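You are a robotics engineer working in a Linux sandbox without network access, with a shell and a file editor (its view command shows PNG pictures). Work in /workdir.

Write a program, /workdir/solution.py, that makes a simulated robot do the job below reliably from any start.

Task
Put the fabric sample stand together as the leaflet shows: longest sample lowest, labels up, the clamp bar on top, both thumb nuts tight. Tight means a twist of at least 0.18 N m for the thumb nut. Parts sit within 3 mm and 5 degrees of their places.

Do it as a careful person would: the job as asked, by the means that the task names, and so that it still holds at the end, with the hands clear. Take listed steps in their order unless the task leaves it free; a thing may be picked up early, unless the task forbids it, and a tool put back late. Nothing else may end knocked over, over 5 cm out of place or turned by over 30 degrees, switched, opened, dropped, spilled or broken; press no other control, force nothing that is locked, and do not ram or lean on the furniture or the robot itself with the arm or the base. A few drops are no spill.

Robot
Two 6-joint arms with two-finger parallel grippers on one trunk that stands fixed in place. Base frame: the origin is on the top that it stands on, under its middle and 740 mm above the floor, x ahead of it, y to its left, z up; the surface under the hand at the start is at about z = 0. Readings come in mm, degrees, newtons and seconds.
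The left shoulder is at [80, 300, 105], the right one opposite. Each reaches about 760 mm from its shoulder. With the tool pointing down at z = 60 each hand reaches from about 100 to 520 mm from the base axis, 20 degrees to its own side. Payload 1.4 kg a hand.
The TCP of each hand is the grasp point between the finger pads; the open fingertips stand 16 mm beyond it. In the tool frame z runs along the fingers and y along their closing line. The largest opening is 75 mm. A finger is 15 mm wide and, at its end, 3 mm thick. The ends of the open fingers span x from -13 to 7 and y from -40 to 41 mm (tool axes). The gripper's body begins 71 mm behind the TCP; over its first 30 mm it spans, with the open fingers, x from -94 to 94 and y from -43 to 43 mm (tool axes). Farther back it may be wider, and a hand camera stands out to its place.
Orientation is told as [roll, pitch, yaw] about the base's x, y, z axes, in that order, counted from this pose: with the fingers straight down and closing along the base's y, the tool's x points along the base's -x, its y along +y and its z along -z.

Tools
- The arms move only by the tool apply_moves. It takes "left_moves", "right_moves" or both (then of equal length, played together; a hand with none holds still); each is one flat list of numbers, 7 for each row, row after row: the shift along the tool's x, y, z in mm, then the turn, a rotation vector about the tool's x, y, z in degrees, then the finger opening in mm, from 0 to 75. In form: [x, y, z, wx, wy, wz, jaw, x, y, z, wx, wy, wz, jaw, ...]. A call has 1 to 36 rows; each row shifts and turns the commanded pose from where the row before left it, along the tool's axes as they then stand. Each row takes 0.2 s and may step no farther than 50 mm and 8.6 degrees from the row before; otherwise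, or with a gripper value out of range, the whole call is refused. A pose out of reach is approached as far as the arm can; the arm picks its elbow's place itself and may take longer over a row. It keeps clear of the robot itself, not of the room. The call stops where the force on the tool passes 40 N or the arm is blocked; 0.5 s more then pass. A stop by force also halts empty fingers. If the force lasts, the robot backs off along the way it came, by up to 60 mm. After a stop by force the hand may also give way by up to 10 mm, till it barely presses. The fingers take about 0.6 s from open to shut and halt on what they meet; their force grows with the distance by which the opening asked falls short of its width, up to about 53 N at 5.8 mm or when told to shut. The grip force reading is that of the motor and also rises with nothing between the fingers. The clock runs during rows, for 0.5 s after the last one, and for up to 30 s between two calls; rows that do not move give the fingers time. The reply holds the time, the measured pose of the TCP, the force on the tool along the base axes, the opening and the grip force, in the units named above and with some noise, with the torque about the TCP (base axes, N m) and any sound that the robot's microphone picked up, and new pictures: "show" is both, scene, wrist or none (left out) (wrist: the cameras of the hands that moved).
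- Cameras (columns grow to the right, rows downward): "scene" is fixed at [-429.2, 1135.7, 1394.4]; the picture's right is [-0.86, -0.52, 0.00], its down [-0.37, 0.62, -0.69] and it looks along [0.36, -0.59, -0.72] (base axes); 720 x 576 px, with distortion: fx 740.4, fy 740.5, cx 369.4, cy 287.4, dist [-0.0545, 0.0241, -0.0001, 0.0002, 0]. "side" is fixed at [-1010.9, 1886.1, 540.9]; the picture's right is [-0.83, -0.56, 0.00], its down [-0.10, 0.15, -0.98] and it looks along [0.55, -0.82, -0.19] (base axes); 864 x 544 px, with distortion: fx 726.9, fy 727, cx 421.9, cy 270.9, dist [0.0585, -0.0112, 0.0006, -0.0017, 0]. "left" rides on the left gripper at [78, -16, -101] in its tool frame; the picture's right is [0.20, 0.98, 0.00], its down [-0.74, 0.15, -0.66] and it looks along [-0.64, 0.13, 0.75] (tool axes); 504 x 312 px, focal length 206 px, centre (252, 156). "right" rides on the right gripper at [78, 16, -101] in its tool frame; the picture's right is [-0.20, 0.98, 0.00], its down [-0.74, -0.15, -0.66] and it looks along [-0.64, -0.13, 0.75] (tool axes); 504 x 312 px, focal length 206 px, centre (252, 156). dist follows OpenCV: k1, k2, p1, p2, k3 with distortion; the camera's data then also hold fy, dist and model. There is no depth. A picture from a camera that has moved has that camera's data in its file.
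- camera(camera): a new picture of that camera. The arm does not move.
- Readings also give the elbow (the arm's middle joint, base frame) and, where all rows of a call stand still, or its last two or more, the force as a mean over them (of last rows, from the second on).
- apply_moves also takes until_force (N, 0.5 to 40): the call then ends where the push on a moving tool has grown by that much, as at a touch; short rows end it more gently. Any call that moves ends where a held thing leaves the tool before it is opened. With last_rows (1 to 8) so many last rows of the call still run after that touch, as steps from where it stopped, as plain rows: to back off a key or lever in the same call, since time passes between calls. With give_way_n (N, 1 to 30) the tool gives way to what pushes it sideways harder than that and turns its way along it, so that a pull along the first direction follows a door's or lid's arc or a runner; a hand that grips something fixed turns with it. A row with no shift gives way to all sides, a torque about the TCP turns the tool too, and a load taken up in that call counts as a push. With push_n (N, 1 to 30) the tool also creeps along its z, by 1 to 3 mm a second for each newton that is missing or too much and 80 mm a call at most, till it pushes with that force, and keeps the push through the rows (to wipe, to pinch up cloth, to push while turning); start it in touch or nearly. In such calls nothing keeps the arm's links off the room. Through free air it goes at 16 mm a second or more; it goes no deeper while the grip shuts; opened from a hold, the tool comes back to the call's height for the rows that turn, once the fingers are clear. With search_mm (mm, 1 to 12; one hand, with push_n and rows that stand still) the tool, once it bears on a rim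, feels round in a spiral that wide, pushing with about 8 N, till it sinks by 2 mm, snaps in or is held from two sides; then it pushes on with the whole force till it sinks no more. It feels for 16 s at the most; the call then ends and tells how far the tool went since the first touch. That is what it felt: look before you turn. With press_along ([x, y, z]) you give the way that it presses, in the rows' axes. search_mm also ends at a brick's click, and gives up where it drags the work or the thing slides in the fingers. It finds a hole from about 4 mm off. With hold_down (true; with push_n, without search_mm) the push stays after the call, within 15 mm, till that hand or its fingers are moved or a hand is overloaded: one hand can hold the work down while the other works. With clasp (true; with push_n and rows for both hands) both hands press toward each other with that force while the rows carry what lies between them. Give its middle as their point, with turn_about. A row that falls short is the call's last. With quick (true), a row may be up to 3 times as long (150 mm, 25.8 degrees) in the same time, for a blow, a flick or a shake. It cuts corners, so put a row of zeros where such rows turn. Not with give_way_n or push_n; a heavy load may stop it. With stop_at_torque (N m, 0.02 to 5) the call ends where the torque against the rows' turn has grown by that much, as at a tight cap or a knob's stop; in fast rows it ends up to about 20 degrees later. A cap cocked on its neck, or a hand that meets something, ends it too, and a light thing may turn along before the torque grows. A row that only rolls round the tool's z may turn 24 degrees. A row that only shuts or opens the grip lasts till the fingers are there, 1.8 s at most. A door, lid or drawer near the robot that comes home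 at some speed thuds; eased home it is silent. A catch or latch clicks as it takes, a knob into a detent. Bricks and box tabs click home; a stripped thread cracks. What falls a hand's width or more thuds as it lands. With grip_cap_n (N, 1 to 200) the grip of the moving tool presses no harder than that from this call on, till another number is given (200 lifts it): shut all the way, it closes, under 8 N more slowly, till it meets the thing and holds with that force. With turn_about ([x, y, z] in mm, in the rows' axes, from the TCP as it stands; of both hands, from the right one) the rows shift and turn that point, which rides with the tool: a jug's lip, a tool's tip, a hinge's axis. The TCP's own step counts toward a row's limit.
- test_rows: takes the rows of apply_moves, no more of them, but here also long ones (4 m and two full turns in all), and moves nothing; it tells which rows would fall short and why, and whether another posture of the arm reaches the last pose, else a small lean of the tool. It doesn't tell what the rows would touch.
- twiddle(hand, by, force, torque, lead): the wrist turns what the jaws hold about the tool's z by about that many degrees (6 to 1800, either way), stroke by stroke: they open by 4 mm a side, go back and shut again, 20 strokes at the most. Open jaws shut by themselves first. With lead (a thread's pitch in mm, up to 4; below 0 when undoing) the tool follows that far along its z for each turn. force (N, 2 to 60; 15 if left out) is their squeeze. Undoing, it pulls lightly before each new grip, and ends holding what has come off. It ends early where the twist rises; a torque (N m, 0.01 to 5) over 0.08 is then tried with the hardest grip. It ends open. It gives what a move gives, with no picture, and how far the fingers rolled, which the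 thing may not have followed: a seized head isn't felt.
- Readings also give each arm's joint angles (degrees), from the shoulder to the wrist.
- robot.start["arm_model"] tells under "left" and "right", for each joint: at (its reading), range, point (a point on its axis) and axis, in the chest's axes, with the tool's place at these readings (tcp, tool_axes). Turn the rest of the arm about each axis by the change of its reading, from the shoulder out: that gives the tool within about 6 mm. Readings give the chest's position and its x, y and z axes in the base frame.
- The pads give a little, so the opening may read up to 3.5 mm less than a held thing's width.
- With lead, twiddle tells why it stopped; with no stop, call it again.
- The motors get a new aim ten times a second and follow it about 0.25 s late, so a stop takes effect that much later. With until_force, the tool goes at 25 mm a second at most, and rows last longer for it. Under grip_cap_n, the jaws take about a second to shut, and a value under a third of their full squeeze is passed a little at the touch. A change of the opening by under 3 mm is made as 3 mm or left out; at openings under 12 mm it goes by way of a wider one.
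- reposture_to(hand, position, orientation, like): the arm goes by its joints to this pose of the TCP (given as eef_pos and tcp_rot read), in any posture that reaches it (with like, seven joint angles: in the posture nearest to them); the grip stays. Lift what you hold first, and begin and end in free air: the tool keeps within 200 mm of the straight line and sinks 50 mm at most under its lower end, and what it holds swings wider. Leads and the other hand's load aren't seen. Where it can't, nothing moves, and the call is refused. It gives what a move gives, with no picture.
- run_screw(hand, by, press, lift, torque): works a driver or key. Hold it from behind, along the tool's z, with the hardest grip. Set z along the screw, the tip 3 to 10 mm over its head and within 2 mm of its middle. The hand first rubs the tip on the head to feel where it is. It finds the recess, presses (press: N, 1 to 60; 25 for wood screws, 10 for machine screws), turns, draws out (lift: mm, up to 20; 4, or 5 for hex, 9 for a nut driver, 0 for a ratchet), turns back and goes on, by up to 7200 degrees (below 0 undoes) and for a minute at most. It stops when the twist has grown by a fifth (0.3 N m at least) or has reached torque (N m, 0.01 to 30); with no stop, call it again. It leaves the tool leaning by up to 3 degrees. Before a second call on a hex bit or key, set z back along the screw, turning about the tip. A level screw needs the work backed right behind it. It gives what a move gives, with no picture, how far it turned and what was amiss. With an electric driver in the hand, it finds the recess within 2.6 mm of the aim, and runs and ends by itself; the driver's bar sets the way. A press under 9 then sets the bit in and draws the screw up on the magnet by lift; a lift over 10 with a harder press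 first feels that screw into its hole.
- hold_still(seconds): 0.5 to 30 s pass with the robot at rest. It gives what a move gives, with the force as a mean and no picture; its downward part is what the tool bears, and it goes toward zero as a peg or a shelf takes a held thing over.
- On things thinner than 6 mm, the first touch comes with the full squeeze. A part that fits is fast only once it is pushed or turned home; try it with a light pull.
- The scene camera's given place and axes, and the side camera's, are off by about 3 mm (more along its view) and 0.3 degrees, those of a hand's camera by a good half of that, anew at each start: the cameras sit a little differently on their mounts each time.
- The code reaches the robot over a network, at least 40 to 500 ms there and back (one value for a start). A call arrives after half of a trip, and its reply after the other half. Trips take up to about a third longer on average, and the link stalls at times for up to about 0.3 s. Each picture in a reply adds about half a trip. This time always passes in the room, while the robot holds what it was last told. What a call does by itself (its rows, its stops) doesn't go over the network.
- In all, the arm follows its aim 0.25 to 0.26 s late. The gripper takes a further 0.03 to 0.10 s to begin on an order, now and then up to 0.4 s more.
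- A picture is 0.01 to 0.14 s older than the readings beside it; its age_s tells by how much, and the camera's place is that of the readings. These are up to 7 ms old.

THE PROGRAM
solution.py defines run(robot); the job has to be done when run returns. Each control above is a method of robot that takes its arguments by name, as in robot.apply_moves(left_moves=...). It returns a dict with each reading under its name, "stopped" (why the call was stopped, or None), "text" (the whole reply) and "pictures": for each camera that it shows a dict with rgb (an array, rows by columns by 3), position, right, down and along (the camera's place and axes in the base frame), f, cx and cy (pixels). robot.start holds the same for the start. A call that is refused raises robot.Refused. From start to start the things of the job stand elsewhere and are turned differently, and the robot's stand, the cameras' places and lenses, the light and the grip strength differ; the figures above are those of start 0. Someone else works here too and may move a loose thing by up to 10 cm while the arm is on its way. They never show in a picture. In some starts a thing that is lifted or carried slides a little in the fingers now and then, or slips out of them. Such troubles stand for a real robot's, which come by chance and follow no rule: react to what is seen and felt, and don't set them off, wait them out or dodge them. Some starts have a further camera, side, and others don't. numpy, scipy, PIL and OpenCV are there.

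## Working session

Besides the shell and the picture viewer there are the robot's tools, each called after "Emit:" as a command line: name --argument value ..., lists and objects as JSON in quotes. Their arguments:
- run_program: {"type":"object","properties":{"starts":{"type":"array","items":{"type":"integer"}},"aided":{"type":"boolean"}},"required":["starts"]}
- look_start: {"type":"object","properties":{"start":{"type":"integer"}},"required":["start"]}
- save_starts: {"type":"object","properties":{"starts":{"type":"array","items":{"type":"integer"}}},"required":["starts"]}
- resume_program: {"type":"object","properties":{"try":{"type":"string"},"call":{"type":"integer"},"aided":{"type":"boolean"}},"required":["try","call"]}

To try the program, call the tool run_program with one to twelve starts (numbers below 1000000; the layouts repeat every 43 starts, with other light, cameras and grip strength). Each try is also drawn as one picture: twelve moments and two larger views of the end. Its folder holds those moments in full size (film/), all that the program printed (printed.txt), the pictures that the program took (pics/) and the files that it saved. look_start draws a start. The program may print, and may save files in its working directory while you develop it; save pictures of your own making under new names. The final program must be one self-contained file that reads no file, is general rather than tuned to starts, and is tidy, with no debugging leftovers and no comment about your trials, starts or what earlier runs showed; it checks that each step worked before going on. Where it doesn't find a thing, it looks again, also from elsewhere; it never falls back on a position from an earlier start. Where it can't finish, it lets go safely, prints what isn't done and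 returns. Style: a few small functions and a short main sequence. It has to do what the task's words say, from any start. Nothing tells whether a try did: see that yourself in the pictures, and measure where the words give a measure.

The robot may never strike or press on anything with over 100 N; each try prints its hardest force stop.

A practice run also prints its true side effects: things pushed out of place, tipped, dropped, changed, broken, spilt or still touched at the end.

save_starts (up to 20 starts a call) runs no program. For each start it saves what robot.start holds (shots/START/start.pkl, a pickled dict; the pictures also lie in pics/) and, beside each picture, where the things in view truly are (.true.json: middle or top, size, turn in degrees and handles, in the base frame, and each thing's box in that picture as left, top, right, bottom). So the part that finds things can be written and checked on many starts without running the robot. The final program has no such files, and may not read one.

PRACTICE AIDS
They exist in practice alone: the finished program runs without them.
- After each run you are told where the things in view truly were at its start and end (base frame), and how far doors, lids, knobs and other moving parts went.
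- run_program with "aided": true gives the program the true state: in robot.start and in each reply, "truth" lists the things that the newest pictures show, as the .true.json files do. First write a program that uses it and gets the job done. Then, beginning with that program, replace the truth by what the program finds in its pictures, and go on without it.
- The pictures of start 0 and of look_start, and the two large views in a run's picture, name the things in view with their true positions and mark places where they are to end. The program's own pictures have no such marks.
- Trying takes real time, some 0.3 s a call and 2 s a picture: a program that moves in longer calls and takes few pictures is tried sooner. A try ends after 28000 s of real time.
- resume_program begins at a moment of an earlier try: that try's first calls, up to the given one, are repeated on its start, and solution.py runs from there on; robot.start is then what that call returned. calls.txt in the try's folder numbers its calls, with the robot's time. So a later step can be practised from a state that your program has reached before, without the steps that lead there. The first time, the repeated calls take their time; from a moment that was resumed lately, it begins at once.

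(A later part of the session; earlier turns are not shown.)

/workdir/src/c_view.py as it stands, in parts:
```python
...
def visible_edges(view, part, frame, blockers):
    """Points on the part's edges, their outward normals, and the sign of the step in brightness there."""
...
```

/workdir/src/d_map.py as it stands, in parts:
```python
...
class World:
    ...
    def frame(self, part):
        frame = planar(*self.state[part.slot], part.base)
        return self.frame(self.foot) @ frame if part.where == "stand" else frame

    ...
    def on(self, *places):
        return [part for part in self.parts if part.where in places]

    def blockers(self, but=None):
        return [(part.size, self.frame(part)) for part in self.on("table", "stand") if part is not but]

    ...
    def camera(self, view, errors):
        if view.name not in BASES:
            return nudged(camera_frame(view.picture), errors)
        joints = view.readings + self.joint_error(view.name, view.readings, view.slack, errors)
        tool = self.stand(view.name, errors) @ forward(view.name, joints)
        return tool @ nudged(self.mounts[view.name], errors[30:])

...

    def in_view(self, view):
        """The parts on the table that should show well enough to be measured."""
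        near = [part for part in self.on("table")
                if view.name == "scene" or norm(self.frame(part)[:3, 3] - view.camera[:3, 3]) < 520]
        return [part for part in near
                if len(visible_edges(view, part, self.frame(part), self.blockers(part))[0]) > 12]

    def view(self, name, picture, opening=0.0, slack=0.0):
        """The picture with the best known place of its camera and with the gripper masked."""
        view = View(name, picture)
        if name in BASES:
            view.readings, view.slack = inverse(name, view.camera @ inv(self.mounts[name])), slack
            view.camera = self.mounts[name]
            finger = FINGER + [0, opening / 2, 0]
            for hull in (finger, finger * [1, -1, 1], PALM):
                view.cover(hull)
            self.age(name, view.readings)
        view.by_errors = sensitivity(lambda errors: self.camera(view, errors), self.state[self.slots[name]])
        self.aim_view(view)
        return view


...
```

```bash
cd /workdir && cat src/g_find* src/h_skills*
```

```text
# ---------------------------------------------------------------- finding things

CELL = 3.0
CELLS = np.stack(np.meshgrid(np.arange(-150, 1000, CELL), np.arange(-850, 850, CELL), [0], indexing="ij"), -1)[:, :, 0]
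CUBE = np.array(list(product((-1, 1), repeat=3)))


def hide_robot(world, view):
    """Mask the arms, the pole and the leaflet."""
    view.cover_balls(POLE_BALLS)
    for side, base in BASES.items():
        view.cover(CUBE * [40, 104, 4] + [*base, 4])
        if side != view.name:
            joints = world.postures[side]
            upper_arm = np.linspace([*base, 40, 52], [*arm_points(side, joints)[1], 42], 10)
            view.cover_balls(np.r_[upper_arm, arm_balls(side, joints, WHOLE_HAND)])
    if world.leaflet is not None:
        frame, half, _ = board(world.leaflet)
        view.cover(apply(frame, CUBE * half))


def top_view(world, view, height):
    """The view seen from above, in parts of the table's colour, and where that is known."""
    points = CELLS + UP * height
    rays = view.camera[:3, 3] - points
    known = view.shows(points) & (rays[..., 2] > 0.3 * norm(rays, axis=-1))
    if world.bench is not None:
        known &= (np.abs(apply(inv(world.bench), points)[..., :2]) < np.array(TABLE_SIZE) / 2 - 10).all(-1)
    else:
        known &= (points[..., 0] > 100) & (norm(points[..., :2] - [250, 0], axis=-1) < 450)
    colours = view.sample(view.project(points)[0])**(1 / GAMMA)
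    return colours / table_colour(colours, known), known


def table_colour(colours, known):
    """The colour that the bare table has around each cell."""
    small, known = colours[::4, ::4], known[::4, ::4]
    if known.sum() < 30:
        return 1.0
    bright = small[known].sum(1) > np.percentile(small[known].sum(1), 30)
    table = np.median(small[known][bright], axis=0)
    for tolerance in (0.12, 0.06, 0.04):
        bare = known * np.exp(-(norm(tint(small**GAMMA) - tint(table**GAMMA), axis=-1) / tolerance)**4)
        weight = cv2.GaussianBlur(bare, (0, 0), 7)[..., None]
        table = (cv2.GaussianBlur(small * bare[..., None], (0, 0), 7) + 0.01 * table) / (weight + 0.01)
    return cv2.resize(table, colours.shape[1::-1]) + 1e-3


def likeness(part, colours):
    """From 1 for the part's own colour down to 0."""
    own = tint(np.array(part.colour)**GAMMA)
    scale = 0.05 + (0.35 if part.kind == "nut" else 0.16) * norm(own)
    return 1 / (1 + (norm((tint(colours**GAMMA) - own) * [0.7, 1, 1], axis=-1) / scale)**4)


def candidates(world, view, part, blockers):
    """Frames where the view has a patch of the part's colour and shape, the best first."""
    colours, known = top_view(world, view, 8.5 if part.kind == "nut" else part.size[2])
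    like = (likeness(part, cv2.GaussianBlur(colours, (0, 0), 0.8)) - 0.5) * known
    cells = 2 * np.argwhere(cv2.blur(like, (5, 5))[::2, ::2] > (0.0 if part.kind != "nut" else 0.01))
    cells = cells[cv2.blur(like, (31, 31))[tuple(cells.T)] != 0]
    for size, frame in blockers:
        cells = cells[(np.abs(apply(inv(frame), CELLS[tuple(cells.T)])[:, :2]) > np.array(size[:2]) / 2 + 5).any(1)]
    rim, normals = part.outline(step=16)
    yaws = np.arange(0, 1 if part.kind == "nut" else 180, 4)
    scores = np.zeros((len(yaws), len(cells)), np.float32)
    for score, yaw in zip(scores, yaws):
        for sign, points in ((1, rim - 6 * normals), (-1, rim + 7 * normals)):
            steps = np.int32((apply(planar(0, 0, yaw), points)[:, :2] / CELL).round()) @ [like.shape[1], 1]
            score += sign * like.take(cells @ [like.shape[1], 1] + steps[:, None], mode="wrap").mean(0)
    best, places = scores.max(0), CELLS[tuple(cells.T)]
    for _ in range(4):
        if len(best) and best.max() > {"foot": 0.4, "nut": 0.6}.get(part.kind, 0.27):
            index = best.argmax()
            yield planar(*places[index, :2], yaws[scores[:, index].argmax()])
            best[norm(places - places[index], axis=1) < 30] = 0


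def find(world, view, part, blockers):
    """The frame at which the view shows the part, or None."""
    for frame in candidates(world, view, part, blockers):
        frame = fit_frame(view, part, frame, frame[:3, 3], FIND_ERROR, (6, 4, 3), blockers, holes=False)
        if part.kind != "nut":
            turns = (0, 180) if part.kind == "sample" else (180 * (frame[0, 0] < 0),)
            frames = frame @ np.array([planar(along, 0, turn) for along, turn in product(np.arange(-60, 61, 1.5), turns)])
            scores = agreement(view, part, frames, blockers).reshape(-1, len(turns))
            frame = frames[cv2.blur(scores, (1, 3)).argmax()]
        frame = fit_frame(view, part, frame, frame[:3, 3], FIND_ERROR, (4, 3, 2, 2), blockers, holes=False)
        count, share = support(view, part, frame, blockers)
        if share > 0.5 and count > 0.5 * len(part.outline()[0]):
            if part.kind == "nut" or agreement(view, part, frame[None], blockers) > (0.6 if part.kind == "foot" else 1.6):
                return frame
    return None


def locate(world, view, part, confirmed):
    """Search the view for the part and put it on the map; return whether that worked."""
    rivals = world.on("table") if part.kind == "nut" else confirmed
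    rivals = rivals + world.on("stand") * (part is not world.foot)
    frame = find(world, view, part, [(other.size, world.frame(other)) for other in rivals if other is not part])
    if frame is None:
        return False
    before = world.state.copy(), world.covariance.copy(), part.where, part.base
    world.sight(view, part, frame)
    if world.confirm(view, [part]):
        return True
    world.state, world.covariance, part.where, part.base = before
    world.aim_view(view)
    return False


def observe(world, view):
    """Bring the map up to date with the view; return the parts that it shows."""
    hide_robot(world, view)
    confirmed = []
    for part in world.in_view(view):
        if part.kind != "nut" and world.doubt(view, part) > 5 and locate(world, view, part, confirmed):
            confirmed.append(part)
    sure = [part for part in world.in_view(view)
            if part not in confirmed and world.doubt(view, part) < (4 if part.kind == "nut" else 12)]
    confirmed += world.confirm(view, sure)
    for part in world.in_view(view) + world.on("lost"):
        if part not in confirmed and locate(world, view, part, confirmed):
            confirmed.append(part)
    return confirmed


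def leaflet_scores(views, frames):
    """For frames of the leaflet's lower edge: how clearly the views show a bright board there."""
    width, height = LEAFLET_SIZE
    rim, normals = Part("board", "board", (width, height, 0), None).outline(step=30)
    upright = pose(turn=rot((0, LEAFLET_TILT, 0)) @ [[0, 0, 1], [1, 0, 0], [0, 1, 0]]) @ pose((0, height / 2, 0))
    points, scores = apply(frames @ upright, np.r_[rim - 5 * normals, rim + 5 * normals]), 0
    for view in views:
        inside, outside = np.split(view.sample(view.project(points)[0]).sum(-1) + 0.01, 2, axis=1)
        seen = np.logical_and(*np.split(view.shows(points), 2, axis=1))
        scores += (np.clip(np.log(inside / outside) / 0.3, -0.5, 1) * seen).sum(1)
    return scores


def find_leaflet(world, views):
    """The frame of the lower edge of the leaflet, which stands behind the foot, or None."""
    best = world.bench @ pose((210, 0, 0))
    for steps, counts in (((8, 8, 3), (5, 16, 5)), ((2, 2, 0.7), (4, 4, 4))):
        grid = product(*(step * np.arange(-count, count + 1) for step, count in zip(steps, counts)))
        frames = best @ np.array([planar(*entry) for entry in grid])
        scores = leaflet_scores(views, frames)
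        best = frames[scores.argmax()]
    return best if scores.max() > 45 else None
# ---------------------------------------------------------------- skills

STROKE, TIGHT = 45.0, 0.25


def held_frame(view, part, hold):
    """Where the view has the part that is held about like this, or None."""
    tips = apply(view.tool, [FINGERTIP * UP])[0]
    frame = fit_frame(view, part, view.tool @ hold, tips, HOLD_ERROR, (16, 12, 8, 5, 3, 2, 2))
    holes = part.kind == "nut" or len(match_holes(view, part, frame, [])) > 0
    return frame if holes and support(view, part, frame, [])[1] > 0.45 else None


def see(arm):
    """Look from the hand, measure what it holds, and return the parts that show on the table."""
    view = arm.look()
    if arm.part is None:
        return observe(arm.world, view)
    frame = held_frame(view, arm.part, arm.hold)
    if frame is None:
        raise Trouble(f"the {arm.part.name} doesn't show in the hand as it should")
    rim, normals = arm.part.outline()
    view.cover(apply(frame, np.r_[rim + normals, rim + normals + UP * arm.part.size[2]]))
    in_camera = inv(view.camera) @ frame
    confirmed = observe(arm.world, view)
    arm.hold = inv(view.tool) @ view.camera @ in_camera
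    return confirmed


def approach(arm, part, grasp):
    """Bring the hand over its place on the part, by sight, and return that place."""
    world = arm.world
    for height in (90, 32):
        expected = world.frame(part) @ grasp
        arm.travel(arm.above(expected, height))
        seen = part in see(arm)
        if part.where != "table" or norm(twist_between(expected, world.frame(part) @ grasp)) > 15:
            raise Trouble(f"the {part.name} has been moved")
    if not seen:
        part.where = "lost"
        raise Trouble(f"the {part.name} isn't where it was")
    target = world.frame(part) @ grasp
    for _ in range(3):
        arm.hover(raised(target, part.size[2] + 7))
        if norm(twist_between(target, arm.tool)[:2]) < 2.5:
            break
    return target


def take(arm, part, grasp):
    """Grip the part with the fingertips on the table, and lift it."""
    arm.jaw = opening(part)
    target = approach(arm, part, grasp)
    arm.line(raised(target, -3), spacing=5)
    if arm.tool[2, 3] > target[2, 3] + 6.5:
        raise Trouble(f"the fingers didn't get down beside the {part.name}")
    arm.grip(0)
    view = arm.look()
    frame = held_frame(view, part, inv(arm.tool) @ arm.world.frame(part))
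    if frame is None or not arm.grips(part):
        raise Trouble(f"the fingers didn't close on the {part.name} as they should")
    arm.part, arm.hold, part.where = part, inv(view.tool) @ frame, "hand"
    arm.rise(40)


def let_go(arm, frame, where, spread):
    arm.grip(opening(arm.part) + 2)
    arm.world.place(arm.part, frame, where, spread)
    arm.part = None


def lay(arm, spot):
    """Put the part in the hand down on the table."""
    arm.travel(arm.above(spot @ inv(arm.hold), 40))
    with suppress(Trouble):
        see(arm)
    arm.line(raised(spot, 12) @ inv(arm.hold))
    arm.line(raised(spot, -6) @ inv(arm.hold), spacing=5)
    let_go(arm, arm.load, "table", 4.0)
    arm.rise(40)


def drag(arm, part, grasp, spot):
    """Press the shut fingers on the part and draw it toward the spot."""
    arm.jaw = 0.0
    start = approach(arm, part, grasp)
    end = spot @ inv(arm.world.frame(part)) @ start
    arm.move([arm.above(start, 0) + SHOULDER * 1.0], step=5)
    arm.move(arm.solve(np.array([nudged(start, twist_between(start, end) * share) for share in np.linspace(0, 1, 9)]))
             + SHOULDER * 1.0, step=10)
    arm.world.place(part, arm.tool @ inv(grasp), spread=25.0)
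    arm.rise(40)


def line_up(arm, seat):
    """Measure the foot and the part in the hand from beside the posts; return the part's frame on their tops."""
    world = arm.world
    on_top = raised(seat, POSTS[0, 2] - seat[2, 3])
    for _ in range(3):
        foot = world.frame(world.foot)
        stations = np.array([foot @ pose((-back, aside, 16)) @ on_top @ inv(arm.hold)
                             for back, aside in product((0, 25, 50), (-105, 105))])
        cost = rate(arm.side, stations, 0, obstacles(world, arm.side), rise=0) + np.arange(6) // 2 / 4
        arm.travel(arm.solve(stations[cost.argmin()]))
        if world.foot in see(arm) and norm(twist_between(foot, world.frame(world.foot))) < 10:
            return world.frame(world.foot) @ on_top
    world.foot.where = "lost"
    raise Trouble("the foot isn't where it was")


def offset(arm, top):
    """How far the holes of the part in the hand are from the tops of the posts."""
    anchor = np.zeros((1, 3)) if arm.part.kind == "nut" else arm.part.holes * [1, 1, 0]
    return (apply(arm.load, anchor) - apply(top, anchor)).mean(0)


def tap(arm, top, aim):
    """Let the part down on the posts at this offset; return where it met them and how low it got."""
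    for _ in range(4):
        arm.hover(pose((*aim, 10)) @ top @ inv(arm.hold))
        over = offset(arm, top)
        if norm(over[:2] - aim) < 1.3 and abs(twist_between(top, arm.load)[5]) < 0.7:
            break
    arm.dip(over[2] + 11)
    return np.r_[over[:2], offset(arm, top)[2]]


def thread(arm, top):
    """Tap the part where its holes most likely lie over the posts till it sinks; return that offset or None."""
    steps = np.arange(-6, 6.1, 0.25)
    grid = np.stack(np.meshgrid(steps, steps), -1)
    square = (grid**2).sum(-1)
    chance, grid = np.exp(-0.5 * square / arm.doubt**2) + 0.01 * np.exp(-0.5 * square / 3.0**2), grid + arm.bias
    rim = tap(arm, top, arm.bias + 6 * arm.tool[:2, 1])[2]
    for _ in range(40):
        best = np.unravel_index(cv2.GaussianBlur(chance, (0, 0), 2).argmax(), chance.shape)
        *spot, height = tap(arm, top, grid[best])
        if height < rim - 3.5:
            arm.bias, arm.doubt = (arm.bias + 2 * np.array(spot)) / 3, 1.0
            return offset(arm, top)[:2]
        chance *= 1 - 0.85 * np.exp(-(norm(grid - spot, axis=-1) / 0.9)**4)
    return None


def mount(arm, seat):
    """Thread the part in the hand onto the posts and let it down to its seat."""
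    world, part = arm.world, arm.part
    for _ in range(3):
        top = line_up(arm, seat)
        arm.line(raised(top, 20) @ inv(arm.hold))
        shift = thread(arm, top)
        if shift is not None:
            break
        arm.rise(25)
    else:
        raise Trouble(f"the {part.name} didn't go onto the posts")
    seated = pose((*shift, 0)) @ world.frame(world.foot) @ seat
    if part.kind != "nut":
        arm.line(raised(seated, -4) @ inv(arm.hold), spacing=6)
        if offset(arm, seated)[2] > 6:
            raise Trouble(f"the {part.name} sticks on the posts")
    let_go(arm, seated, "stand", 1.0)
    arm.line(raised(arm.tool, POSTS[0, 2] + 15 - seat[2, 3]))


def stroke_path(arm, centre):
    """Joints that turn the hand clockwise about a nut, with the lean that is easiest."""
    ahead, options = heading(centre[:2] - BASES[arm.side]), []
    for lean in (12, 16, 20, 24, 28, 32):
        tools = [planar(*centre[:2], ahead + angle, centre[2]) @ tool_pose((lean / 12, 0, 0), 0, lean) @ TIP
                 for angle in np.linspace(STROKE, -STROKE, 13)]
        options.append(arm.solve(np.array(tools)))
    return min(options, key=lambda joints: strain(joints).max() + norm(joints[0, 4]) / 40)


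def tighten(arm, nut):
    """Turn the nut down stroke by stroke till it resists."""
    arm.jaw, twists = 44.0, []
    arm.travel(lifted(arm.side, stroke_path(arm, arm.world.frame(nut)[:3, 3])[0], 35))
    see(arm)
    for _ in range(45):
        centre = arm.world.frame(nut)[:3, 3] + 5 * UP
        path = stroke_path(arm, centre)
        arm.move(path[::-1] if twists else path[:1])
        arm.grip(0)
        if not arm.grips(nut):
            raise Trouble(f"the {nut.name} isn't on its post")
        arm.move(stroke_path(arm, centre - 3 * UP))
        twists.append(arm.sensed("moment")[2])
        arm.grip(44)
        if twists[-1] > TIGHT + np.median([0.05, *twists[:-1]]):
            arm.rise(30)
            return True
        nut.base = max(nut.base - 0.25, POSTS[0, 2] - 12)
    raise Trouble(f"the {nut.name} doesn't get tight")


def recover(arm):
    """Get the hand into free air, and lay down what it still holds."""
    world, part = arm.world, arm.part
    if part and arm.sensed("width") < part.size[1] - 8:
        world.place(part, arm.load, "lost")
        arm.part = part = None
    if part is None and arm.jaw == 0:
        arm.grip(min(arm.sensed("width") + 18, 75))
    arm.rise(np.clip(CRUISE - arm.tool[2, 3], 5, 40 if part is None else 100))
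    arm.sync()
    if part:
        spots = free_spots(world, part)
        cost = rate(arm.side, spots @ inv(arm.hold), opening(part), obstacles(world, arm.side))
        lay(arm, spots[np.argmin(cost + norm(spots[:, :2, 3] - arm.load[:2, 3], axis=1) / 300)])
```

```bash
cd /workdir && cat src/i_job* x/dev.py lib.py build.py t/sv.py t/sv3.py
```

```text
# ---------------------------------------------------------------- the job

NEAR_LOOKOUTS = [(25, 200, 15), (0, 190, 10), (55, 230, 12)]
FAR_LOOKOUTS = [(90, 190, 10), (-25, 200, 15), (-60, 190, 10), (-5, 300, 15), (35, 320, 20), (75, 300, 15),
                (-40, 320, 20), (0, 400, 28)]


class Job:
    """The two arms at work on one stand."""

    def __init__(self, robot):
        self.robot, self.world = robot, World(robot.start)
        self.arms = {side: Arm(robot, self.world, side) for side in BASES}
        self.arm = None

    def call(self, side):
        """The arm on this side, with the other one out of its way."""
        if self.arm is not self.arms[side]:
            self.park()
            self.arm = self.arms[side]
            self.arm.sync()
        return self.arm

    def park(self):
        if self.arm and norm(self.arm.joints - PARKED) > 8:
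            self.arm.travel(PARKED)

    def overview(self):
        view = self.world.view("scene", self.robot.camera(camera="scene")["pictures"]["scene"])
        observe(self.world, view)
        return view

    def look_from(self, side, joints):
        arm = self.call(side)
        arm.jaw = 75.0
        arm.travel(joints)
        view = arm.look()
        observe(self.world, view)
        return [view, self.overview()]

    def survey(self):
        """Find the foot, and by it the walls and the leaflet, without reaching out."""
        world, views = self.world, [self.overview()]
        for side in BASES:
            self.call(side).travel(PARKED)
        views.append(self.overview())
        for entry in NEAR_LOOKOUTS:
            for side in BASES:
                views += self.look_from(side, lookout(side, *entry))
            if world.foot.where == "table":
                world.bench = world.frame(world.foot)
                world.leaflet = find_leaflet(world, views)
                if world.leaflet is not None:
                    return
        raise Trouble("the foot or the leaflet is nowhere to be seen")

    def search(self, parts):
        """Look from one place after another, near where they were last seen first, till these parts are found."""
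        world = self.world
        places = [(side, lookout(side, *entry)) for entry in NEAR_LOOKOUTS + FAR_LOOKOUTS for side in BASES]
        places = [(side, joints) for side, joints in places
                  if clearance(arm_balls(side, joints, hand_balls(75)), obstacles(world, side)) > 15]
        while places and (lost := [part for part in parts if part.where == "lost"]):
            misses = [norm(forward(*place)[:2, 3] - world.frame(lost[0])[:2, 3]) for place in places]
            self.attempt(self.look_from, *places.pop(np.argmin(misses)))

    def attempt(self, step, *arguments):
        """Try a step; if it goes wrong, get the hand free and empty. Return what the step returns, or None."""
        try:
            return step(*arguments)
        except (Trouble, self.robot.Refused) as trouble:
            print(trouble)
        for _ in range(3):
            with suppress(Trouble, self.robot.Refused):
                return recover(self.arm)
        raise Trouble(f"the {self.arm.side} arm can't get free")

    def advance(self, part):
        """Mount the part, or bring it to where it can be mounted from."""
        plan = plan_for(self.world, part)
        if plan is None:
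            part.where = "lost"
            raise Trouble(f"neither arm can get at the {part.name}")
        arm = self.call(plan.side)
        if plan.action == "drag":
            return drag(arm, part, plan.grasp, plan.target)
        take(arm, part, plan.grasp)
        (mount if plan.action == "mount" else lay)(arm, plan.target)

    def assemble(self, part):
        needed = [self.world.foot, part]
        for _ in range(14):
            self.search(needed)
            if all(thing.where == "table" for thing in needed):
                self.attempt(self.advance, part)
            if part.where == "stand":
                return
        raise Trouble(f"the {part.name} isn't on the stand")

    def fasten(self, nut):
        centre = self.world.frame(nut)[:3, 3]
        side = min(BASES, key=lambda side: strain(stroke_path(self.arms[side], centre)).max() + (side != self.arm.side))
        if not any(self.attempt(tighten, self.call(side), nut) for _ in range(4)):
            raise Trouble(f"the {nut.name} isn't tight")


def lookout(side, swing, reach, lean):
    """Joints that hold the hand's camera over the table; swing counts toward the other arm."""
    yaw = swing if side == "right" else -swing
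    return inverse(side, tool_pose([*BASES[side], 190] + reach * unit(yaw), yaw, lean))


def run(robot):
    job = Job(robot)
    parts = job.world.parts[1:]
    try:
        job.survey()
        job.search(parts)
        for part in parts:
            job.assemble(part)
            if part.kind == "nut":
                job.fasten(part)
        job.fasten(parts[-2])
        print("The stand is put together and both thumb nuts are tight.")
    except (Trouble, robot.Refused) as trouble:
        print(f"Not finished: {trouble}. Not on the stand:", [part.name for part in parts if part.where != "stand"])
    with suppress(Trouble):
        job.attempt(job.park)
# development hooks: logging around the skills
import sys;sys.path.insert(0,'/workdir')
import lib,pickle,time,traceback
from devlog import Logged
np.set_printoptions(precision=1,suppress=True,linewidth=200)
R=None;T0=time.time();JOB=[]
def true_of(part):
    for e in R.log[::-1][:3]:
        if 'truth' in e['reply']:
            return [(t['centre'],t['yaw'],t['tilt']) for t in e['reply']['truth'] if t['size'][1]==part.size[0] or part.kind=='nut' and 'nut' in t['name']]
    return ''
def hook(name,after=None,before=None,owner=None):
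    f=getattr(owner,name) if owner else globals()[name]
    def g(*a,**k):
        if before: before(*a,**k)
        r=f(*a,**k)
        if after: after(r,*a,**k)
        return r
    setattr(owner,name,g) if owner else globals().__setitem__(name,g)
def xyz(F): return np.r_[F[:3,3],heading(F[:3,0])]
LAST={}
def seen(r,w,v):
    it=[(p,w.frame(p)) for p in w.on('table','stand')]+([LAST.pop('held')] if 'held' in LAST else [])
    cv2.imwrite(f'd{R.n:04d}.jpg',lib.draw(v,it,1 if v.name=='scene' else 2,True)[...,::-1])
    t=twist_between(LAST['cam'],v.camera)
    R.say('  obs',v.name,f'dcam {norm(t[:3]):.1f} {norm(t[3:]):.1f}',' '.join(p.name[:4]+('' if p in r else '?') for p in w.parts if p in r or p in w.in_view(v)),'| lost',' '.join(p.name[:4] for p in w.on('lost')))
hook('observe',seen,lambda w,v:(LAST.update(cam=v.camera),lib.dump_view(w,v,f'o{R.n:04d}.pkl')))
_fit=fit_frame
def fit_frame(*a,**k):
    LAST['fit']=r=_fit(*a,**k);return r
def held(r,v,p,h):
    F=LAST['fit'];LAST['held']=(p,F)
    R.say('  held' if r is not None else '  HELD-BAD','d',twist_between(h,inv(v.tool)@F),np.round(support(v,p,F,[]),2),'holes',len(match_holes(v,p,F,[])),'tip',apply(inv(F)@v.tool,[[0,0,16]])[0],'load',xyz(F),true_of(p))
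    if r is None: cv2.imwrite(f'd{R.n:04d}.jpg',lib.draw(v,[LAST.pop('held')],2,True)[...,::-1])
hook('held_frame',held,lambda v,p,h:lib.dump_view(JOB[0].world,v,f'h{R.n:04d}.pkl',part=JOB[0].world.parts.index(p),hold=h))
hook('place',None,lambda w,p,F,where='table',spread=15.:spread==60 and p.where!='lost' and R.say('  REPLACE',p.name,twist_between(w.frame(p),F)[[0,1,5]]),owner=World)
hook('plan_for',lambda r,w,p:R.say(f'PLAN t={time.time()-T0:.0f}',p.name,xyz(w.frame(p)),r and (r.action,r.side,round(float(r.cost),1),xyz(r.grasp@inv(TIP)),round(np.degrees(np.arccos(-r.grasp[2,2]))),xyz(r.target))))
hook('tap',lambda r,a,top,aim:R.say('  tap',np.array(aim),r,'hov z',round(LAST['hz'],1),'rot',twist_between(top,a.load)[3:],'F',a.sensed('ft_force')))
hook('thread',lambda r,a,top:R.say(' threaded',a.side,a.part.name,r,'bias',a.bias,'q',a.joints))
hook('approach',lambda r,a,p,g:R.say(' over',twist_between(r,a.tool),xyz(a.world.frame(p)),true_of(p)))
hook('grip',lambda r,a,j,**k:j or R.say('  grip',a.sensed('width'),a.sensed('finger_force'),'tip',apply(a.tool,[[0,0,16]])[0],'F',a.sensed('ft_force'),'M',a.sensed('moment')),lambda a,j,**k:j and R.say('  open M',a.sensed('moment'),a.sensed('ft_force'),a.sensed('width')),owner=Arm)
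hook('let_go',None,lambda a,F,*k:R.say(' let go',xyz(a.load),xyz(F),true_of(a.part)))
hook('find_leaflet',lambda r,w,v:R.say('LEAFLET',r is not None and xyz(r),'foot',xyz(w.bench)))
hook('dip',None,lambda a,d:LAST.update(hz=d-11),owner=Arm)
hook('__init__',lambda r,j,rb:JOB.append(j),owner=Job)
def keep(j,*a):
    w=j.world;pickle.dump(dict(n=R.n,world={k:v for k,v in vars(w).items() if k not in('parts','foot')},parts=[vars(p) for p in w.parts],arm=j.arm and j.arm.side,
      arms={s:{**{k:v for k,v in vars(a).items() if k not in('robot','world','part','reply')},'part':a.part and w.parts.index(a.part)} for s,a in j.arms.items()}),open(f'ck{R.n:04d}.pkl','wb'))
hook('attempt',None,keep,owner=Job)
_init=Trouble.__init__
def _t(s,*a): _init(s,*a);R.say('TROUBLE',*a)
Trouble.__init__=_t
def restore(j,f):
    d=pickle.load(open(f,'rb'));w=j.world;vars(w).update(d['world'])
    for p,v in zip(w.parts,d['parts']): vars(p).update({k:x for k,x in v.items() if k not in('size','colour')})
    for s,v in d['arms'].items(): vars(j.arms[s]).update(v);j.arms[s].part=v['part'] and w.parts[v['part']]
    j.arm=d['arm'] and j.arms[d['arm']];R.n=d['n']
main=run
def run(robot):
    global R
    R=Logged(robot)
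    try: main(R)
    except Exception: R.say(traceback.format_exc());print(traceback.format_exc()[-600:])
    finally:
        R.say(f'END t={time.time()-T0:.0f} clock',R.log[-1]['reply'].get('clock'),[(s,JOB[0].world.state[JOB[0].world.slots[s]][:6]) for s in BASES]);R.dump()
import glob,pickle,json,os,time
for _f in sorted(glob.glob('/workdir/src/[a-y]_*.py')): exec(compile(open(_f).read(),_f,'exec'))
np.set_printoptions(precision=2,suppress=True,linewidth=170)
def truth(s):
    T={}
    for f in sorted(glob.glob(f'/workdir/shots/{s%43}/pics/*.true.json')):
        for th in json.load(open(f))['things']: T[(th['name'],tuple(th['centre']))]=th
    return list(T.values())
def true_frames(world,things):
    out={};nuts=[p for p in world.parts if p.kind=='nut']
    for t in things:
        if t['name']=='thumb nut': p=nuts.pop(0)
        elif t['name'] in('fabric sample','clamp bar','sample stand foot'): p=[p for p in world.parts if p.size[0]==t['size'][1]][0]
        else: continue
        out[p]=planar(*t['centre'][:2],t['yaw']+90)
    return out
def draw(view,items,k=2,mask=False):
    im=cv2.resize(view.picture['rgb'],None,fx=k,fy=k,interpolation=cv2.INTER_CUBIC)
    if mask:
        cs,_=cv2.findContours(cv2.resize(view.free,None,fx=k,fy=k),cv2.RETR_LIST,cv2.CHAIN_APPROX_NONE);cv2.drawContours(im,cs,-1,(255,0,255))
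    for p,F in items:
        P=p.outline()[0]+[0,0,p.size[2]]
        if p.kind=='foot': P=np.r_[P,POSTS]
        elif p.kind!='nut': P=np.r_[P,p.holes]
        else: P=np.r_[P,p.outline()[0]]
        uv,z=view.project(apply(F,P))
        for u in uv[z>20]:
            if abs(u).max()<3000: cv2.circle(im,tuple(np.int32((u*k+(k-1)/2)*16)),int(14),(0,255,0),-1,cv2.LINE_AA,4)
    return im
def sheet(ims,cols,name='/workdir/v/m.png'):
    H=max(i.shape[0] for i in ims);W=max(i.shape[1] for i in ims)
    ims=[cv2.copyMakeBorder(i,0,H-i.shape[0],0,W-i.shape[1],0) for i in ims]
    while len(ims)%cols: ims.append(ims[0]*0)
    cv2.imwrite(name,np.vstack([np.hstack(ims[i:i+cols]) for i in range(0,len(ims),cols)])[...,::-1])
def true_world(s):
    w=World(pickle.load(open(f'/workdir/shots/{s}/start.pkl','rb')));T=truth(s)
    for p,F in true_frames(w,T).items(): w.place(p,F,spread=1.0)
    l=[t for t in T if 'leaflet' in t['name']]
    w.leaflet=planar(*l[0]['centre'][:2],l[0]['yaw']+90)@pose((-93,0,0)) if l else planar(664,-192,-3)@pose((-93,0,0))
    w.bench=w.frame(w.foot)
    return w
SURVEYS=sorted(glob.glob('/workdir/runs/024_start*'))
def replay(d,w=None):
    """yields (world, name, picture, opening, slack) for each picture of a logged run, keeping world.postures"""
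    L=pickle.load(open(d+'/log.pkl','rb'))
    width={s:75. for s in BASES}
    for e in L:
        r=e['reply']
        for s in BASES:
            if s+'_eef_pos' in r: w.postures[s]=inverse(s,read_pose(r,s));width[s]=r[s+'_width']
        if e['name']=='start': yield 'scene',r['pictures']['scene'],0,0
        if e['name']=='camera':
            n=e['kw']['camera'];yield n,r['pictures'][n],width.get(n,0),e.get('slack',0)
def world_for(d,true=True):
    s=int(d.split('start')[-1]);w=World(pickle.load(open(d+'/log.pkl','rb'))[0]['reply']);tw=true_world(s%43)
    if true:
        for p,q in zip(w.parts,tw.parts): w.place(p,tw.frame(q),spread=1.0)
        w.bench,w.leaflet=tw.bench,tw.leaflet
    return w,tw
def dump_world(w): return dict(world={k:v for k,v in vars(w).items() if k not in('parts','foot')},parts=[dict(vars(p)) for p in w.parts])
def load_world(d):
    w=World(pickle.load(open('/workdir/shots/0/start.pkl','rb')));vars(w).update(d['world'])
    for p,v in zip(w.parts,d['parts']): vars(p).update({k:x for k,x in v.items() if k not in('size','colour')})
    return w
def dump_view(w,v,f,**extra):
    pic={**v.picture,'rgb':cv2.imencode('.png',v.picture['rgb'])[1]}
    pickle.dump(dict(dump_world(w),view={**{k:x for k,x in vars(v).items() if k not in('image','picture','free')},'picture':pic,'free':cv2.imencode('.png',v.free)[1]},extra=extra),open(f,'wb'))
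def load_view(f):
    d=pickle.load(open(f,'rb'));w=load_world(d);x=d['view'];x['picture']['rgb']=cv2.imdecode(x['picture']['rgb'],-1);x['free']=cv2.imdecode(x['free'],-1)
    v=View(x['name'],x['picture']);vars(v).update(x);return w,v,d['extra']
import sys,glob
# build.py [extra files...]: joins src/[a-z]_*.py (+ extras) into solution.py
fs=sorted(glob.glob('/workdir/src/[a-y]_*.py'))+sys.argv[1:]
txt='\n\n'.join(open(f).read().rstrip('\n')+'\n' for f in fs)
open('/workdir/solution.py','w').write(txt)
import sys;sys.path.insert(0,'/workdir')
from lib import *
# whole survey replay: map against truth after each picture
def err(w,tw):
    o=[]
    for p,q in zip(w.parts,tw.parts):
        if p.where=='lost': o.append('  -  ');continue
        T=[tw.frame(q)] if p.kind!='nut' else [tw.frame(n) for n in tw.parts[-2:]]
        F=w.frame(p);e=min((twist_between(G,F) for G in T),key=lambda e:norm(e[:2]))
        a=abs(wrap(heading(F[:3,0])-heading(T[0][:3,0])));a=0 if p.kind=='nut' else min(a,180-a) if p.kind=='bar' else a
        o.append(f'{norm(e[:2]):3.0f}'+('F' if a>90 else '!' if a>4 else ' ')+('*' if p in ok else ' '))
    return ''.join(o)
if __name__=='__main__':
  for d in SURVEYS[int(sys.argv[1])::2]:
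    w,tw=world_for(d,False);print(d[-8:])
    for i,(n,pic,op,sl) in enumerate(replay(d,w)):
        t=time.time();v=w.view(n,pic,op,sl);ok=observe(w,v)
        if w.bench is None and w.foot.where=='table': w.bench=w.frame(w.foot);w.leaflet=tw.leaflet
        if i in(1,6,9): print(f' {i:2d} {n:5s}',err(w,tw))
import sys;sys.path.insert(0,'/workdir')
from lib import *
import lib
_place=World.place
def pl(s,part,frame,where='table',spread=15.):
    if part.where!='lost' and spread==60: print('     REPLACE',part.name,twist_between(s.frame(part),frame)[[0,1,5]])
    _place(s,part,frame,where,spread)
World.place=pl
sys.path.insert(0,'t');import sv
ims=[]
s=sys.argv[1];d=f'/workdir/runs/024_start{s}';w,tw=world_for(d,False)
for i,(n,pic,op,sl) in enumerate(replay(d,w)):
    v=w.view(n,pic,op,sl);sv.ok=ok=observe(w,v)
    if w.bench is None and w.foot.where=='table': w.bench=w.frame(w.foot);w.leaflet=tw.leaflet
    e=w.state[w.slots[n]]
    print(f' {i:2d} {n:5s}',sv.err(w,tw),e[:6].round(1),e[24:30].round(1))
    if str(i) in sys.argv[2:]: ims.append(draw(v,[(q,w.frame(q)) for q in w.on('table')],1,True))
sheet(ims,3)
```

```bash
cd /workdir && export OMP_NUM_THREADS=1 OPENBLAS_NUM_THREADS=1 && python3 t/sv3.py 138 1 2 3 && cat devlog.py
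```

```text
  0 scene   8 *  8 *  -    8 *  9 *  8 *  -    7 *  7 *  9 *  -   [ 0.   0.1 -0.1 -0.  -0.   0. ] []
  1 scene   8 *  8 *  -    8 *  9 *  8 * 12 *  7 *  7 *  9 *  7 * [ 0.   0.1 -0.1 -0.   0.   0. ] []
     REPLACE foot [-43.36  31.73   0.26]
  2 left   45 * 21    -   19   23 * 19   27   21   20   21   20   [ 0.2 -0.4 -0.1 -2.1 -3.8  1.3] [ 2.  -1.  -4.  -0.1  0.8 -0. ]
  3 right  26 * 13 * 27 * 18   12   16   17 * 11   14   18   20 * [ 0.4  0.2 -0.3  1.   0.7  3.5] [-5.9  0.7  2.4 -0.2 -1.1  0.1]
     REPLACE green sample [30.48 -9.47 -2.37]
  4 left   22   10   22   12 *  8   13   13    8   12   14 * 17   [ 0.1  0.6  0.1 -4.6 -2.7  0.6] [5.8 1.3 0.9 0.5 1.6 0.1]
  5 right  21    9 * 21   12    7 * 12   13 *  6 *  9   13   16   [ 0.5  0.3 -0.3 -0.   0.1  3.5] [-5.7 -0.5  0.6  0.1 -0.6  0. ]
     REPLACE green sample [-24.51   1.48   1.79]
  6 scene  20    9 * 17 * 14 *  7 * 12 * 13 *  7 * 10 * 14 * 14 * [-1.3 -1.   1.1 -0.   0.4  0.3] []
  7 left   20    8   17   14    6   12   11    6    8 * 13   14   [-0.2  0.7  0.1 -5.1 -2.8  0.9] [6.2 1.9 0.5 0.6 1.7 0. ]
  8 right  20    8 * 15 * 13    7 * 11   10    7    9 * 12   13 * [ 0.7  0.4 -0.4 -0.1 -0.4  2.9] [-5.7 -1.1  0.7  0.3 -0.6  0.1]
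  9 left   20    8   15   13    7   11   10    7    9   12   13   [-0.2  0.7  0.2 -5.1 -2.9  0.7] [6.4 2.  0.5 0.6 1.7 0. ]
 10 right  20    9   15   13    7   11    8 *  8   10   11   13   [ 1.1  0.6 -0.4 -0.1 -0.6  2.5] [-6.  -0.4  0.2  0.4 -0.7  0.1]
import pickle,time,sys
import numpy as np
class Logged:
    """wraps the robot, keeps every call and reply"""
    def __init__(s,robot,first=0):
        s._r=robot;s.start=robot.start;s.Refused=robot.Refused;s.log=[dict(name='start',kw={},reply=dict(robot.start))];s.n=first
        s.f=open('dbg.txt','w')
    def say(s,*a):
        print(f'[{s.n}]',*a,file=s.f,flush=True)
    def __getattr__(s,name):
        fn=getattr(s._r,name)
        def call(**kw):
            t=time.time();r=fn(**kw);s.n+=1
            s.log.append(dict(name=name,kw=kw,reply={**r,'pictures':{k:{a:b for a,b in v.items() if a!='rgb'} for k,v in r.get('pictures',{}).items()}},n=s.n,dt=time.time()-t))
            if r.get('stopped') or 'out of reach' in r['text']: s.say('STOP',r['stopped'],r['text'][:300])
            return r
        return call
    def dump(s): pickle.dump(s.log,open('log.pkl','wb'))
```

View /workdir/v/m.png

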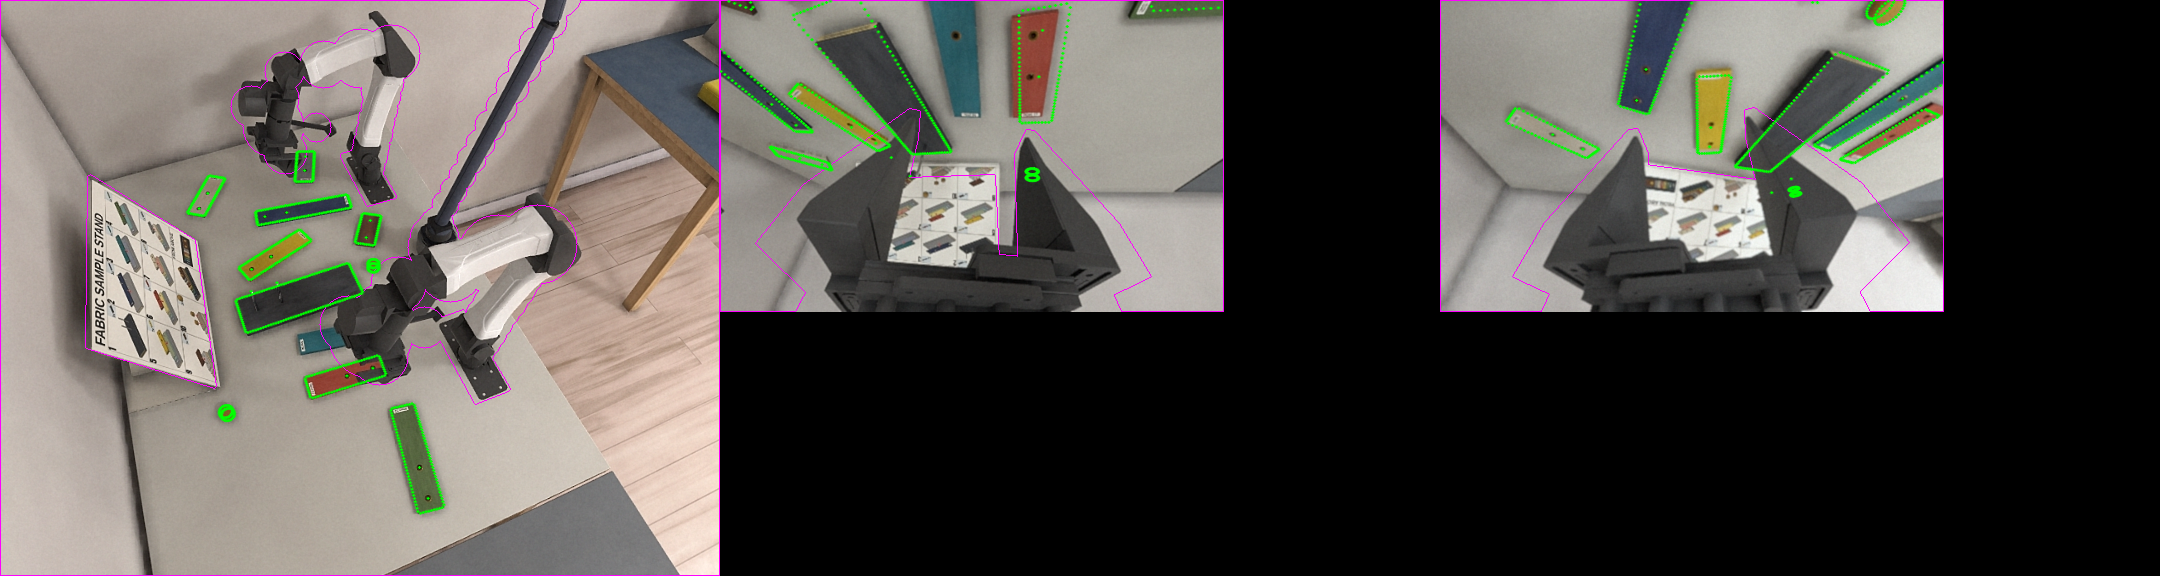

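```bash
cd /workdir && export OMP_NUM_THREADS=1 OPENBLAS_NUM_THREADS=1 && python3 - <<'E'
import re
f='src/d_map.py';s=open(f).read()
old=s[s.index('    def in_view(self, view):'):s.index('    def view(self, name')]
new='''    def in_view(self, view):
        """The parts on the table that should show well enough to be measured, the best marked first."""
        ranges = {part: norm(self.frame(part)[:3, 3] - view.camera[:3, 3]) for part in self.on("table")}
        near = [part for part in ranges if view.name == "scene" or ranges[part] < 520]
        return [part for part in sorted(near, key=lambda part: (part.kind != "sample", ranges[part]))
                if len(visible_edges(view, part, self.frame(part), self.blockers(part))[0]) > 12]

'''
open(f,'w').write(s.replace(old,new))
E
(python3 t/sv.py 0 > /tmp/a.txt & python3 t/sv.py 1 > /tmp/b.txt; wait); cat /tmp/a.txt /tmp/b.txt | grep -v "^  1"
```

```text
start134
  6 left    2 *  2 *  2 *  2    1 *  2    1    2    1 *  1    3  
  9 right   2    1    2    2    1 *  2    1 *  2    1    1    2  
start141
  6 left    2 *  1 *  2 *  3    1 *  3    2    2    1 *  3    2 *
  9 right   2    1    2    3    0 *  3    2 *  1    1    3    2  
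start147
  6 scene   4 *  2 *  3 *  5 *  4 *  3 *  -    5 *  3 *  3 *  5  
  9 right   3 *  1 *  2    3    3 *  2    -    3    2    3    3  
start151
  6 scene   3 *  4 *  3 *  3 *  4 *  4 *  4 *  4 *  3 *  2 *  3 *
  9 left    2    3    2    2    2    2 *  4    3    3    1    2  
start158
  6 left    1 *  0 *  1    1    5 *  2    4    1    -    0    1  
start166
  6 scene   4 *  2 *  3 *  2 *  3 *  3 *  3 *  2 *  3 *  2 *  4  
  9 left    4    2    3    2 *  3    3 *  3    2    3    2 *  4  
start138
  6 scene   2 *  2 *  3 *  2 *  3 *  2 *  5 *  2 *  1 *  3 *  1 *
  9 left    1    1    0    1    1    1    3    1    1    1 *  2  
start143
  6 scene   2    2 *  -    2 *  3    3 *  1 *  2 *  0 *  3 *  2 *
  9 left    2    2    2    2    3    3    1    3    0    3    3  
start148
  6 scene   3 *  2 *  2 *  2 *  3 *  2 *  2 *  3 *  3 *  2    1 *
  9 left    3 *  2    2 *  3 *  3    2 *  3    4    2    2    2 *
start157
  6 scene   2 *  7 *  3 *  2 *  4 *  1    4 *  6    4 *  4 *  2 *
  9 left    2    6    3    2 *  4    1    4    5    4    3    2  
start163
  6 scene   1 *  2 *  1 *  4 *  1 *  1 *  -    2 *  2    1 *  1 *
  9 right   2 *  1 *  2    2    1 *  0    -    2    2 *  1    1  
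start169
  6 scene   1 *  2 *  1 *  1 *  1 *  1 *  -    3    2 *  1 *  1 *
  9 left    1    2    1    1    1    1    -    4    2    0    1  
```

```bash
cd /workdir && python3 build.py x/dev.py
```

```text
(no output)
```

Emit:
run_program --starts '[0,177]' --aided true

```text
start 0: the program ran to its end; ended at 3381 s after 1590 calls; force stops 0; side effects: none; picture: runs/026_start0/film.png
truly, at the start (base frame, mm): fabric sample middle [326.0, -241.0, 4.0], turned -90.0 degrees; fabric sample middle [351.0, 142.0, 4.0], turned -87.0 degrees; fabric sample middle [382.0, 447.0, 4.0], turned 46.0 degrees; fabric sample middle [361.0, -112.0, 4.0], turned -113.0 degrees; fabric sample middle [425.0, 258.0, 4.0], turned -91.0 degrees; fabric sample middle [448.0, -393.0, 4.0], turned -140.0 degrees; fabric sample middle [239.0, -382.0, 4.0], turned 53.0 degrees; clamp bar middle [121.0, -56.0, 5.0], turned 132.0 degrees; thumb nut middle [84.0, 121.0, 9.0], turned -24.0 degrees; thumb nut middle [500.0, -70.0, 9.0], turned -24.0 degrees; sample stand foot middle [365.0, 20.0, 49.0], turned -90.0 degrees; sample stand leaflet middle [662.0, 22.0, 133.0], turned -90.0 degrees
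truly, at the end (base frame, mm): fabric sample middle [359.0, 18.0, 24.0], turned -91.0 degrees; fabric sample middle [370.0, 17.0, 32.0], turned -91.0 degrees; fabric sample middle [380.0, 17.0, 40.0], turned -91.0 degrees; fabric sample middle [391.0, 16.0, 48.0], turned -90.0 degrees; fabric sample middle [402.0, 16.0, 56.0], turned -90.0 degrees; fabric sample middle [412.0, 16.0, 63.0], turned -90.0 degrees; fabric sample middle [423.0, 16.0, 71.0], turned -90.0 degrees; clamp bar middle [434.0, 16.0, 80.0], turned -90.0 degrees; thumb nut middle [84.0, 121.0, 9.0], turned -24.0 degrees; thumb nut middle [463.0, 15.0, 94.0], turned 178.0 degrees; sample stand foot middle [363.0, 18.0, 49.0], turned -91.0 degrees
the red sample sticks on the posts
the first thumb nut didn't go onto the posts
the first thumb nut isn't where it was
the first thumb nut isn't where it was
the first thumb nut doesn't get tight
the first thumb nut doesn't get tight
the first thumb nut doesn't get tight
the first thumb nut doesn't get tight
Not finished: the first thumb nut isn't tight. Not on the stand: ['second thumb nut']

start 177: the program ran to its end; ended at 1804 s after 803 calls; force stops 0; side effects: none; picture: runs/026_start177/film.png
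truly, at the start (base frame, mm): fabric sample middle [349.0, -119.0, 4.0], turned -86.0 degrees; fabric sample middle [296.0, 249.0, 4.0], turned -85.0 degrees; fabric sample middle [412.0, 477.0, 4.0], turned -93.0 degrees; fabric sample middle [452.0, 21.0, 4.0], turned -92.0 degrees; fabric sample middle [375.0, 381.0, 4.0], turned -99.0 degrees; fabric sample middle [551.0, -217.0, 4.0], turned 4.0 degrees; fabric sample middle [239.0, -242.0, 4.0], turned -53.0 degrees; clamp bar middle [116.0, 53.0, 5.0], turned 39.0 degrees; thumb nut middle [216.0, 498.0, 9.0], turned -162.0 degrees; thumb nut middle [527.0, 295.0, 9.0], turned -142.0 degrees; sample stand foot middle [365.0, 120.0, 49.0], turned -90.0 degrees; sample stand leaflet middle [687.0, 193.0, 133.0], turned -89.0 degrees
truly, at the end (base frame, mm): fabric sample middle [363.0, 120.0, 24.0], turned -90.0 degrees; fabric sample middle [373.0, 120.0, 32.0], turned -90.0 degrees; fabric sample middle [384.0, 120.0, 40.0], turned -90.0 degrees; fabric sample middle [394.0, 120.0, 48.0], turned -89.0 degrees; fabric sample middle [405.0, 120.0, 55.0], turned -90.0 degrees; fabric sample middle [416.0, 120.0, 63.0], turned -90.0 degrees; fabric sample middle [426.0, 121.0, 71.0], turned -90.0 degrees; clamp bar middle [438.0, 120.0, 80.0], turned 90.0 degrees; thumb nut middle [408.0, 120.0, 94.0], turned -48.0 degrees; thumb nut middle [466.0, 120.0, 94.0], turned 22.0 degrees; sample stand foot middle [366.0, 120.0, 49.0], turned -90.0 degrees; sample stand leaflet middle [687.0, 193.0, 133.0], turned -89.0 degrees
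the clamp bar sticks on the posts
The stand is put together and both thumb nuts are tight.
```

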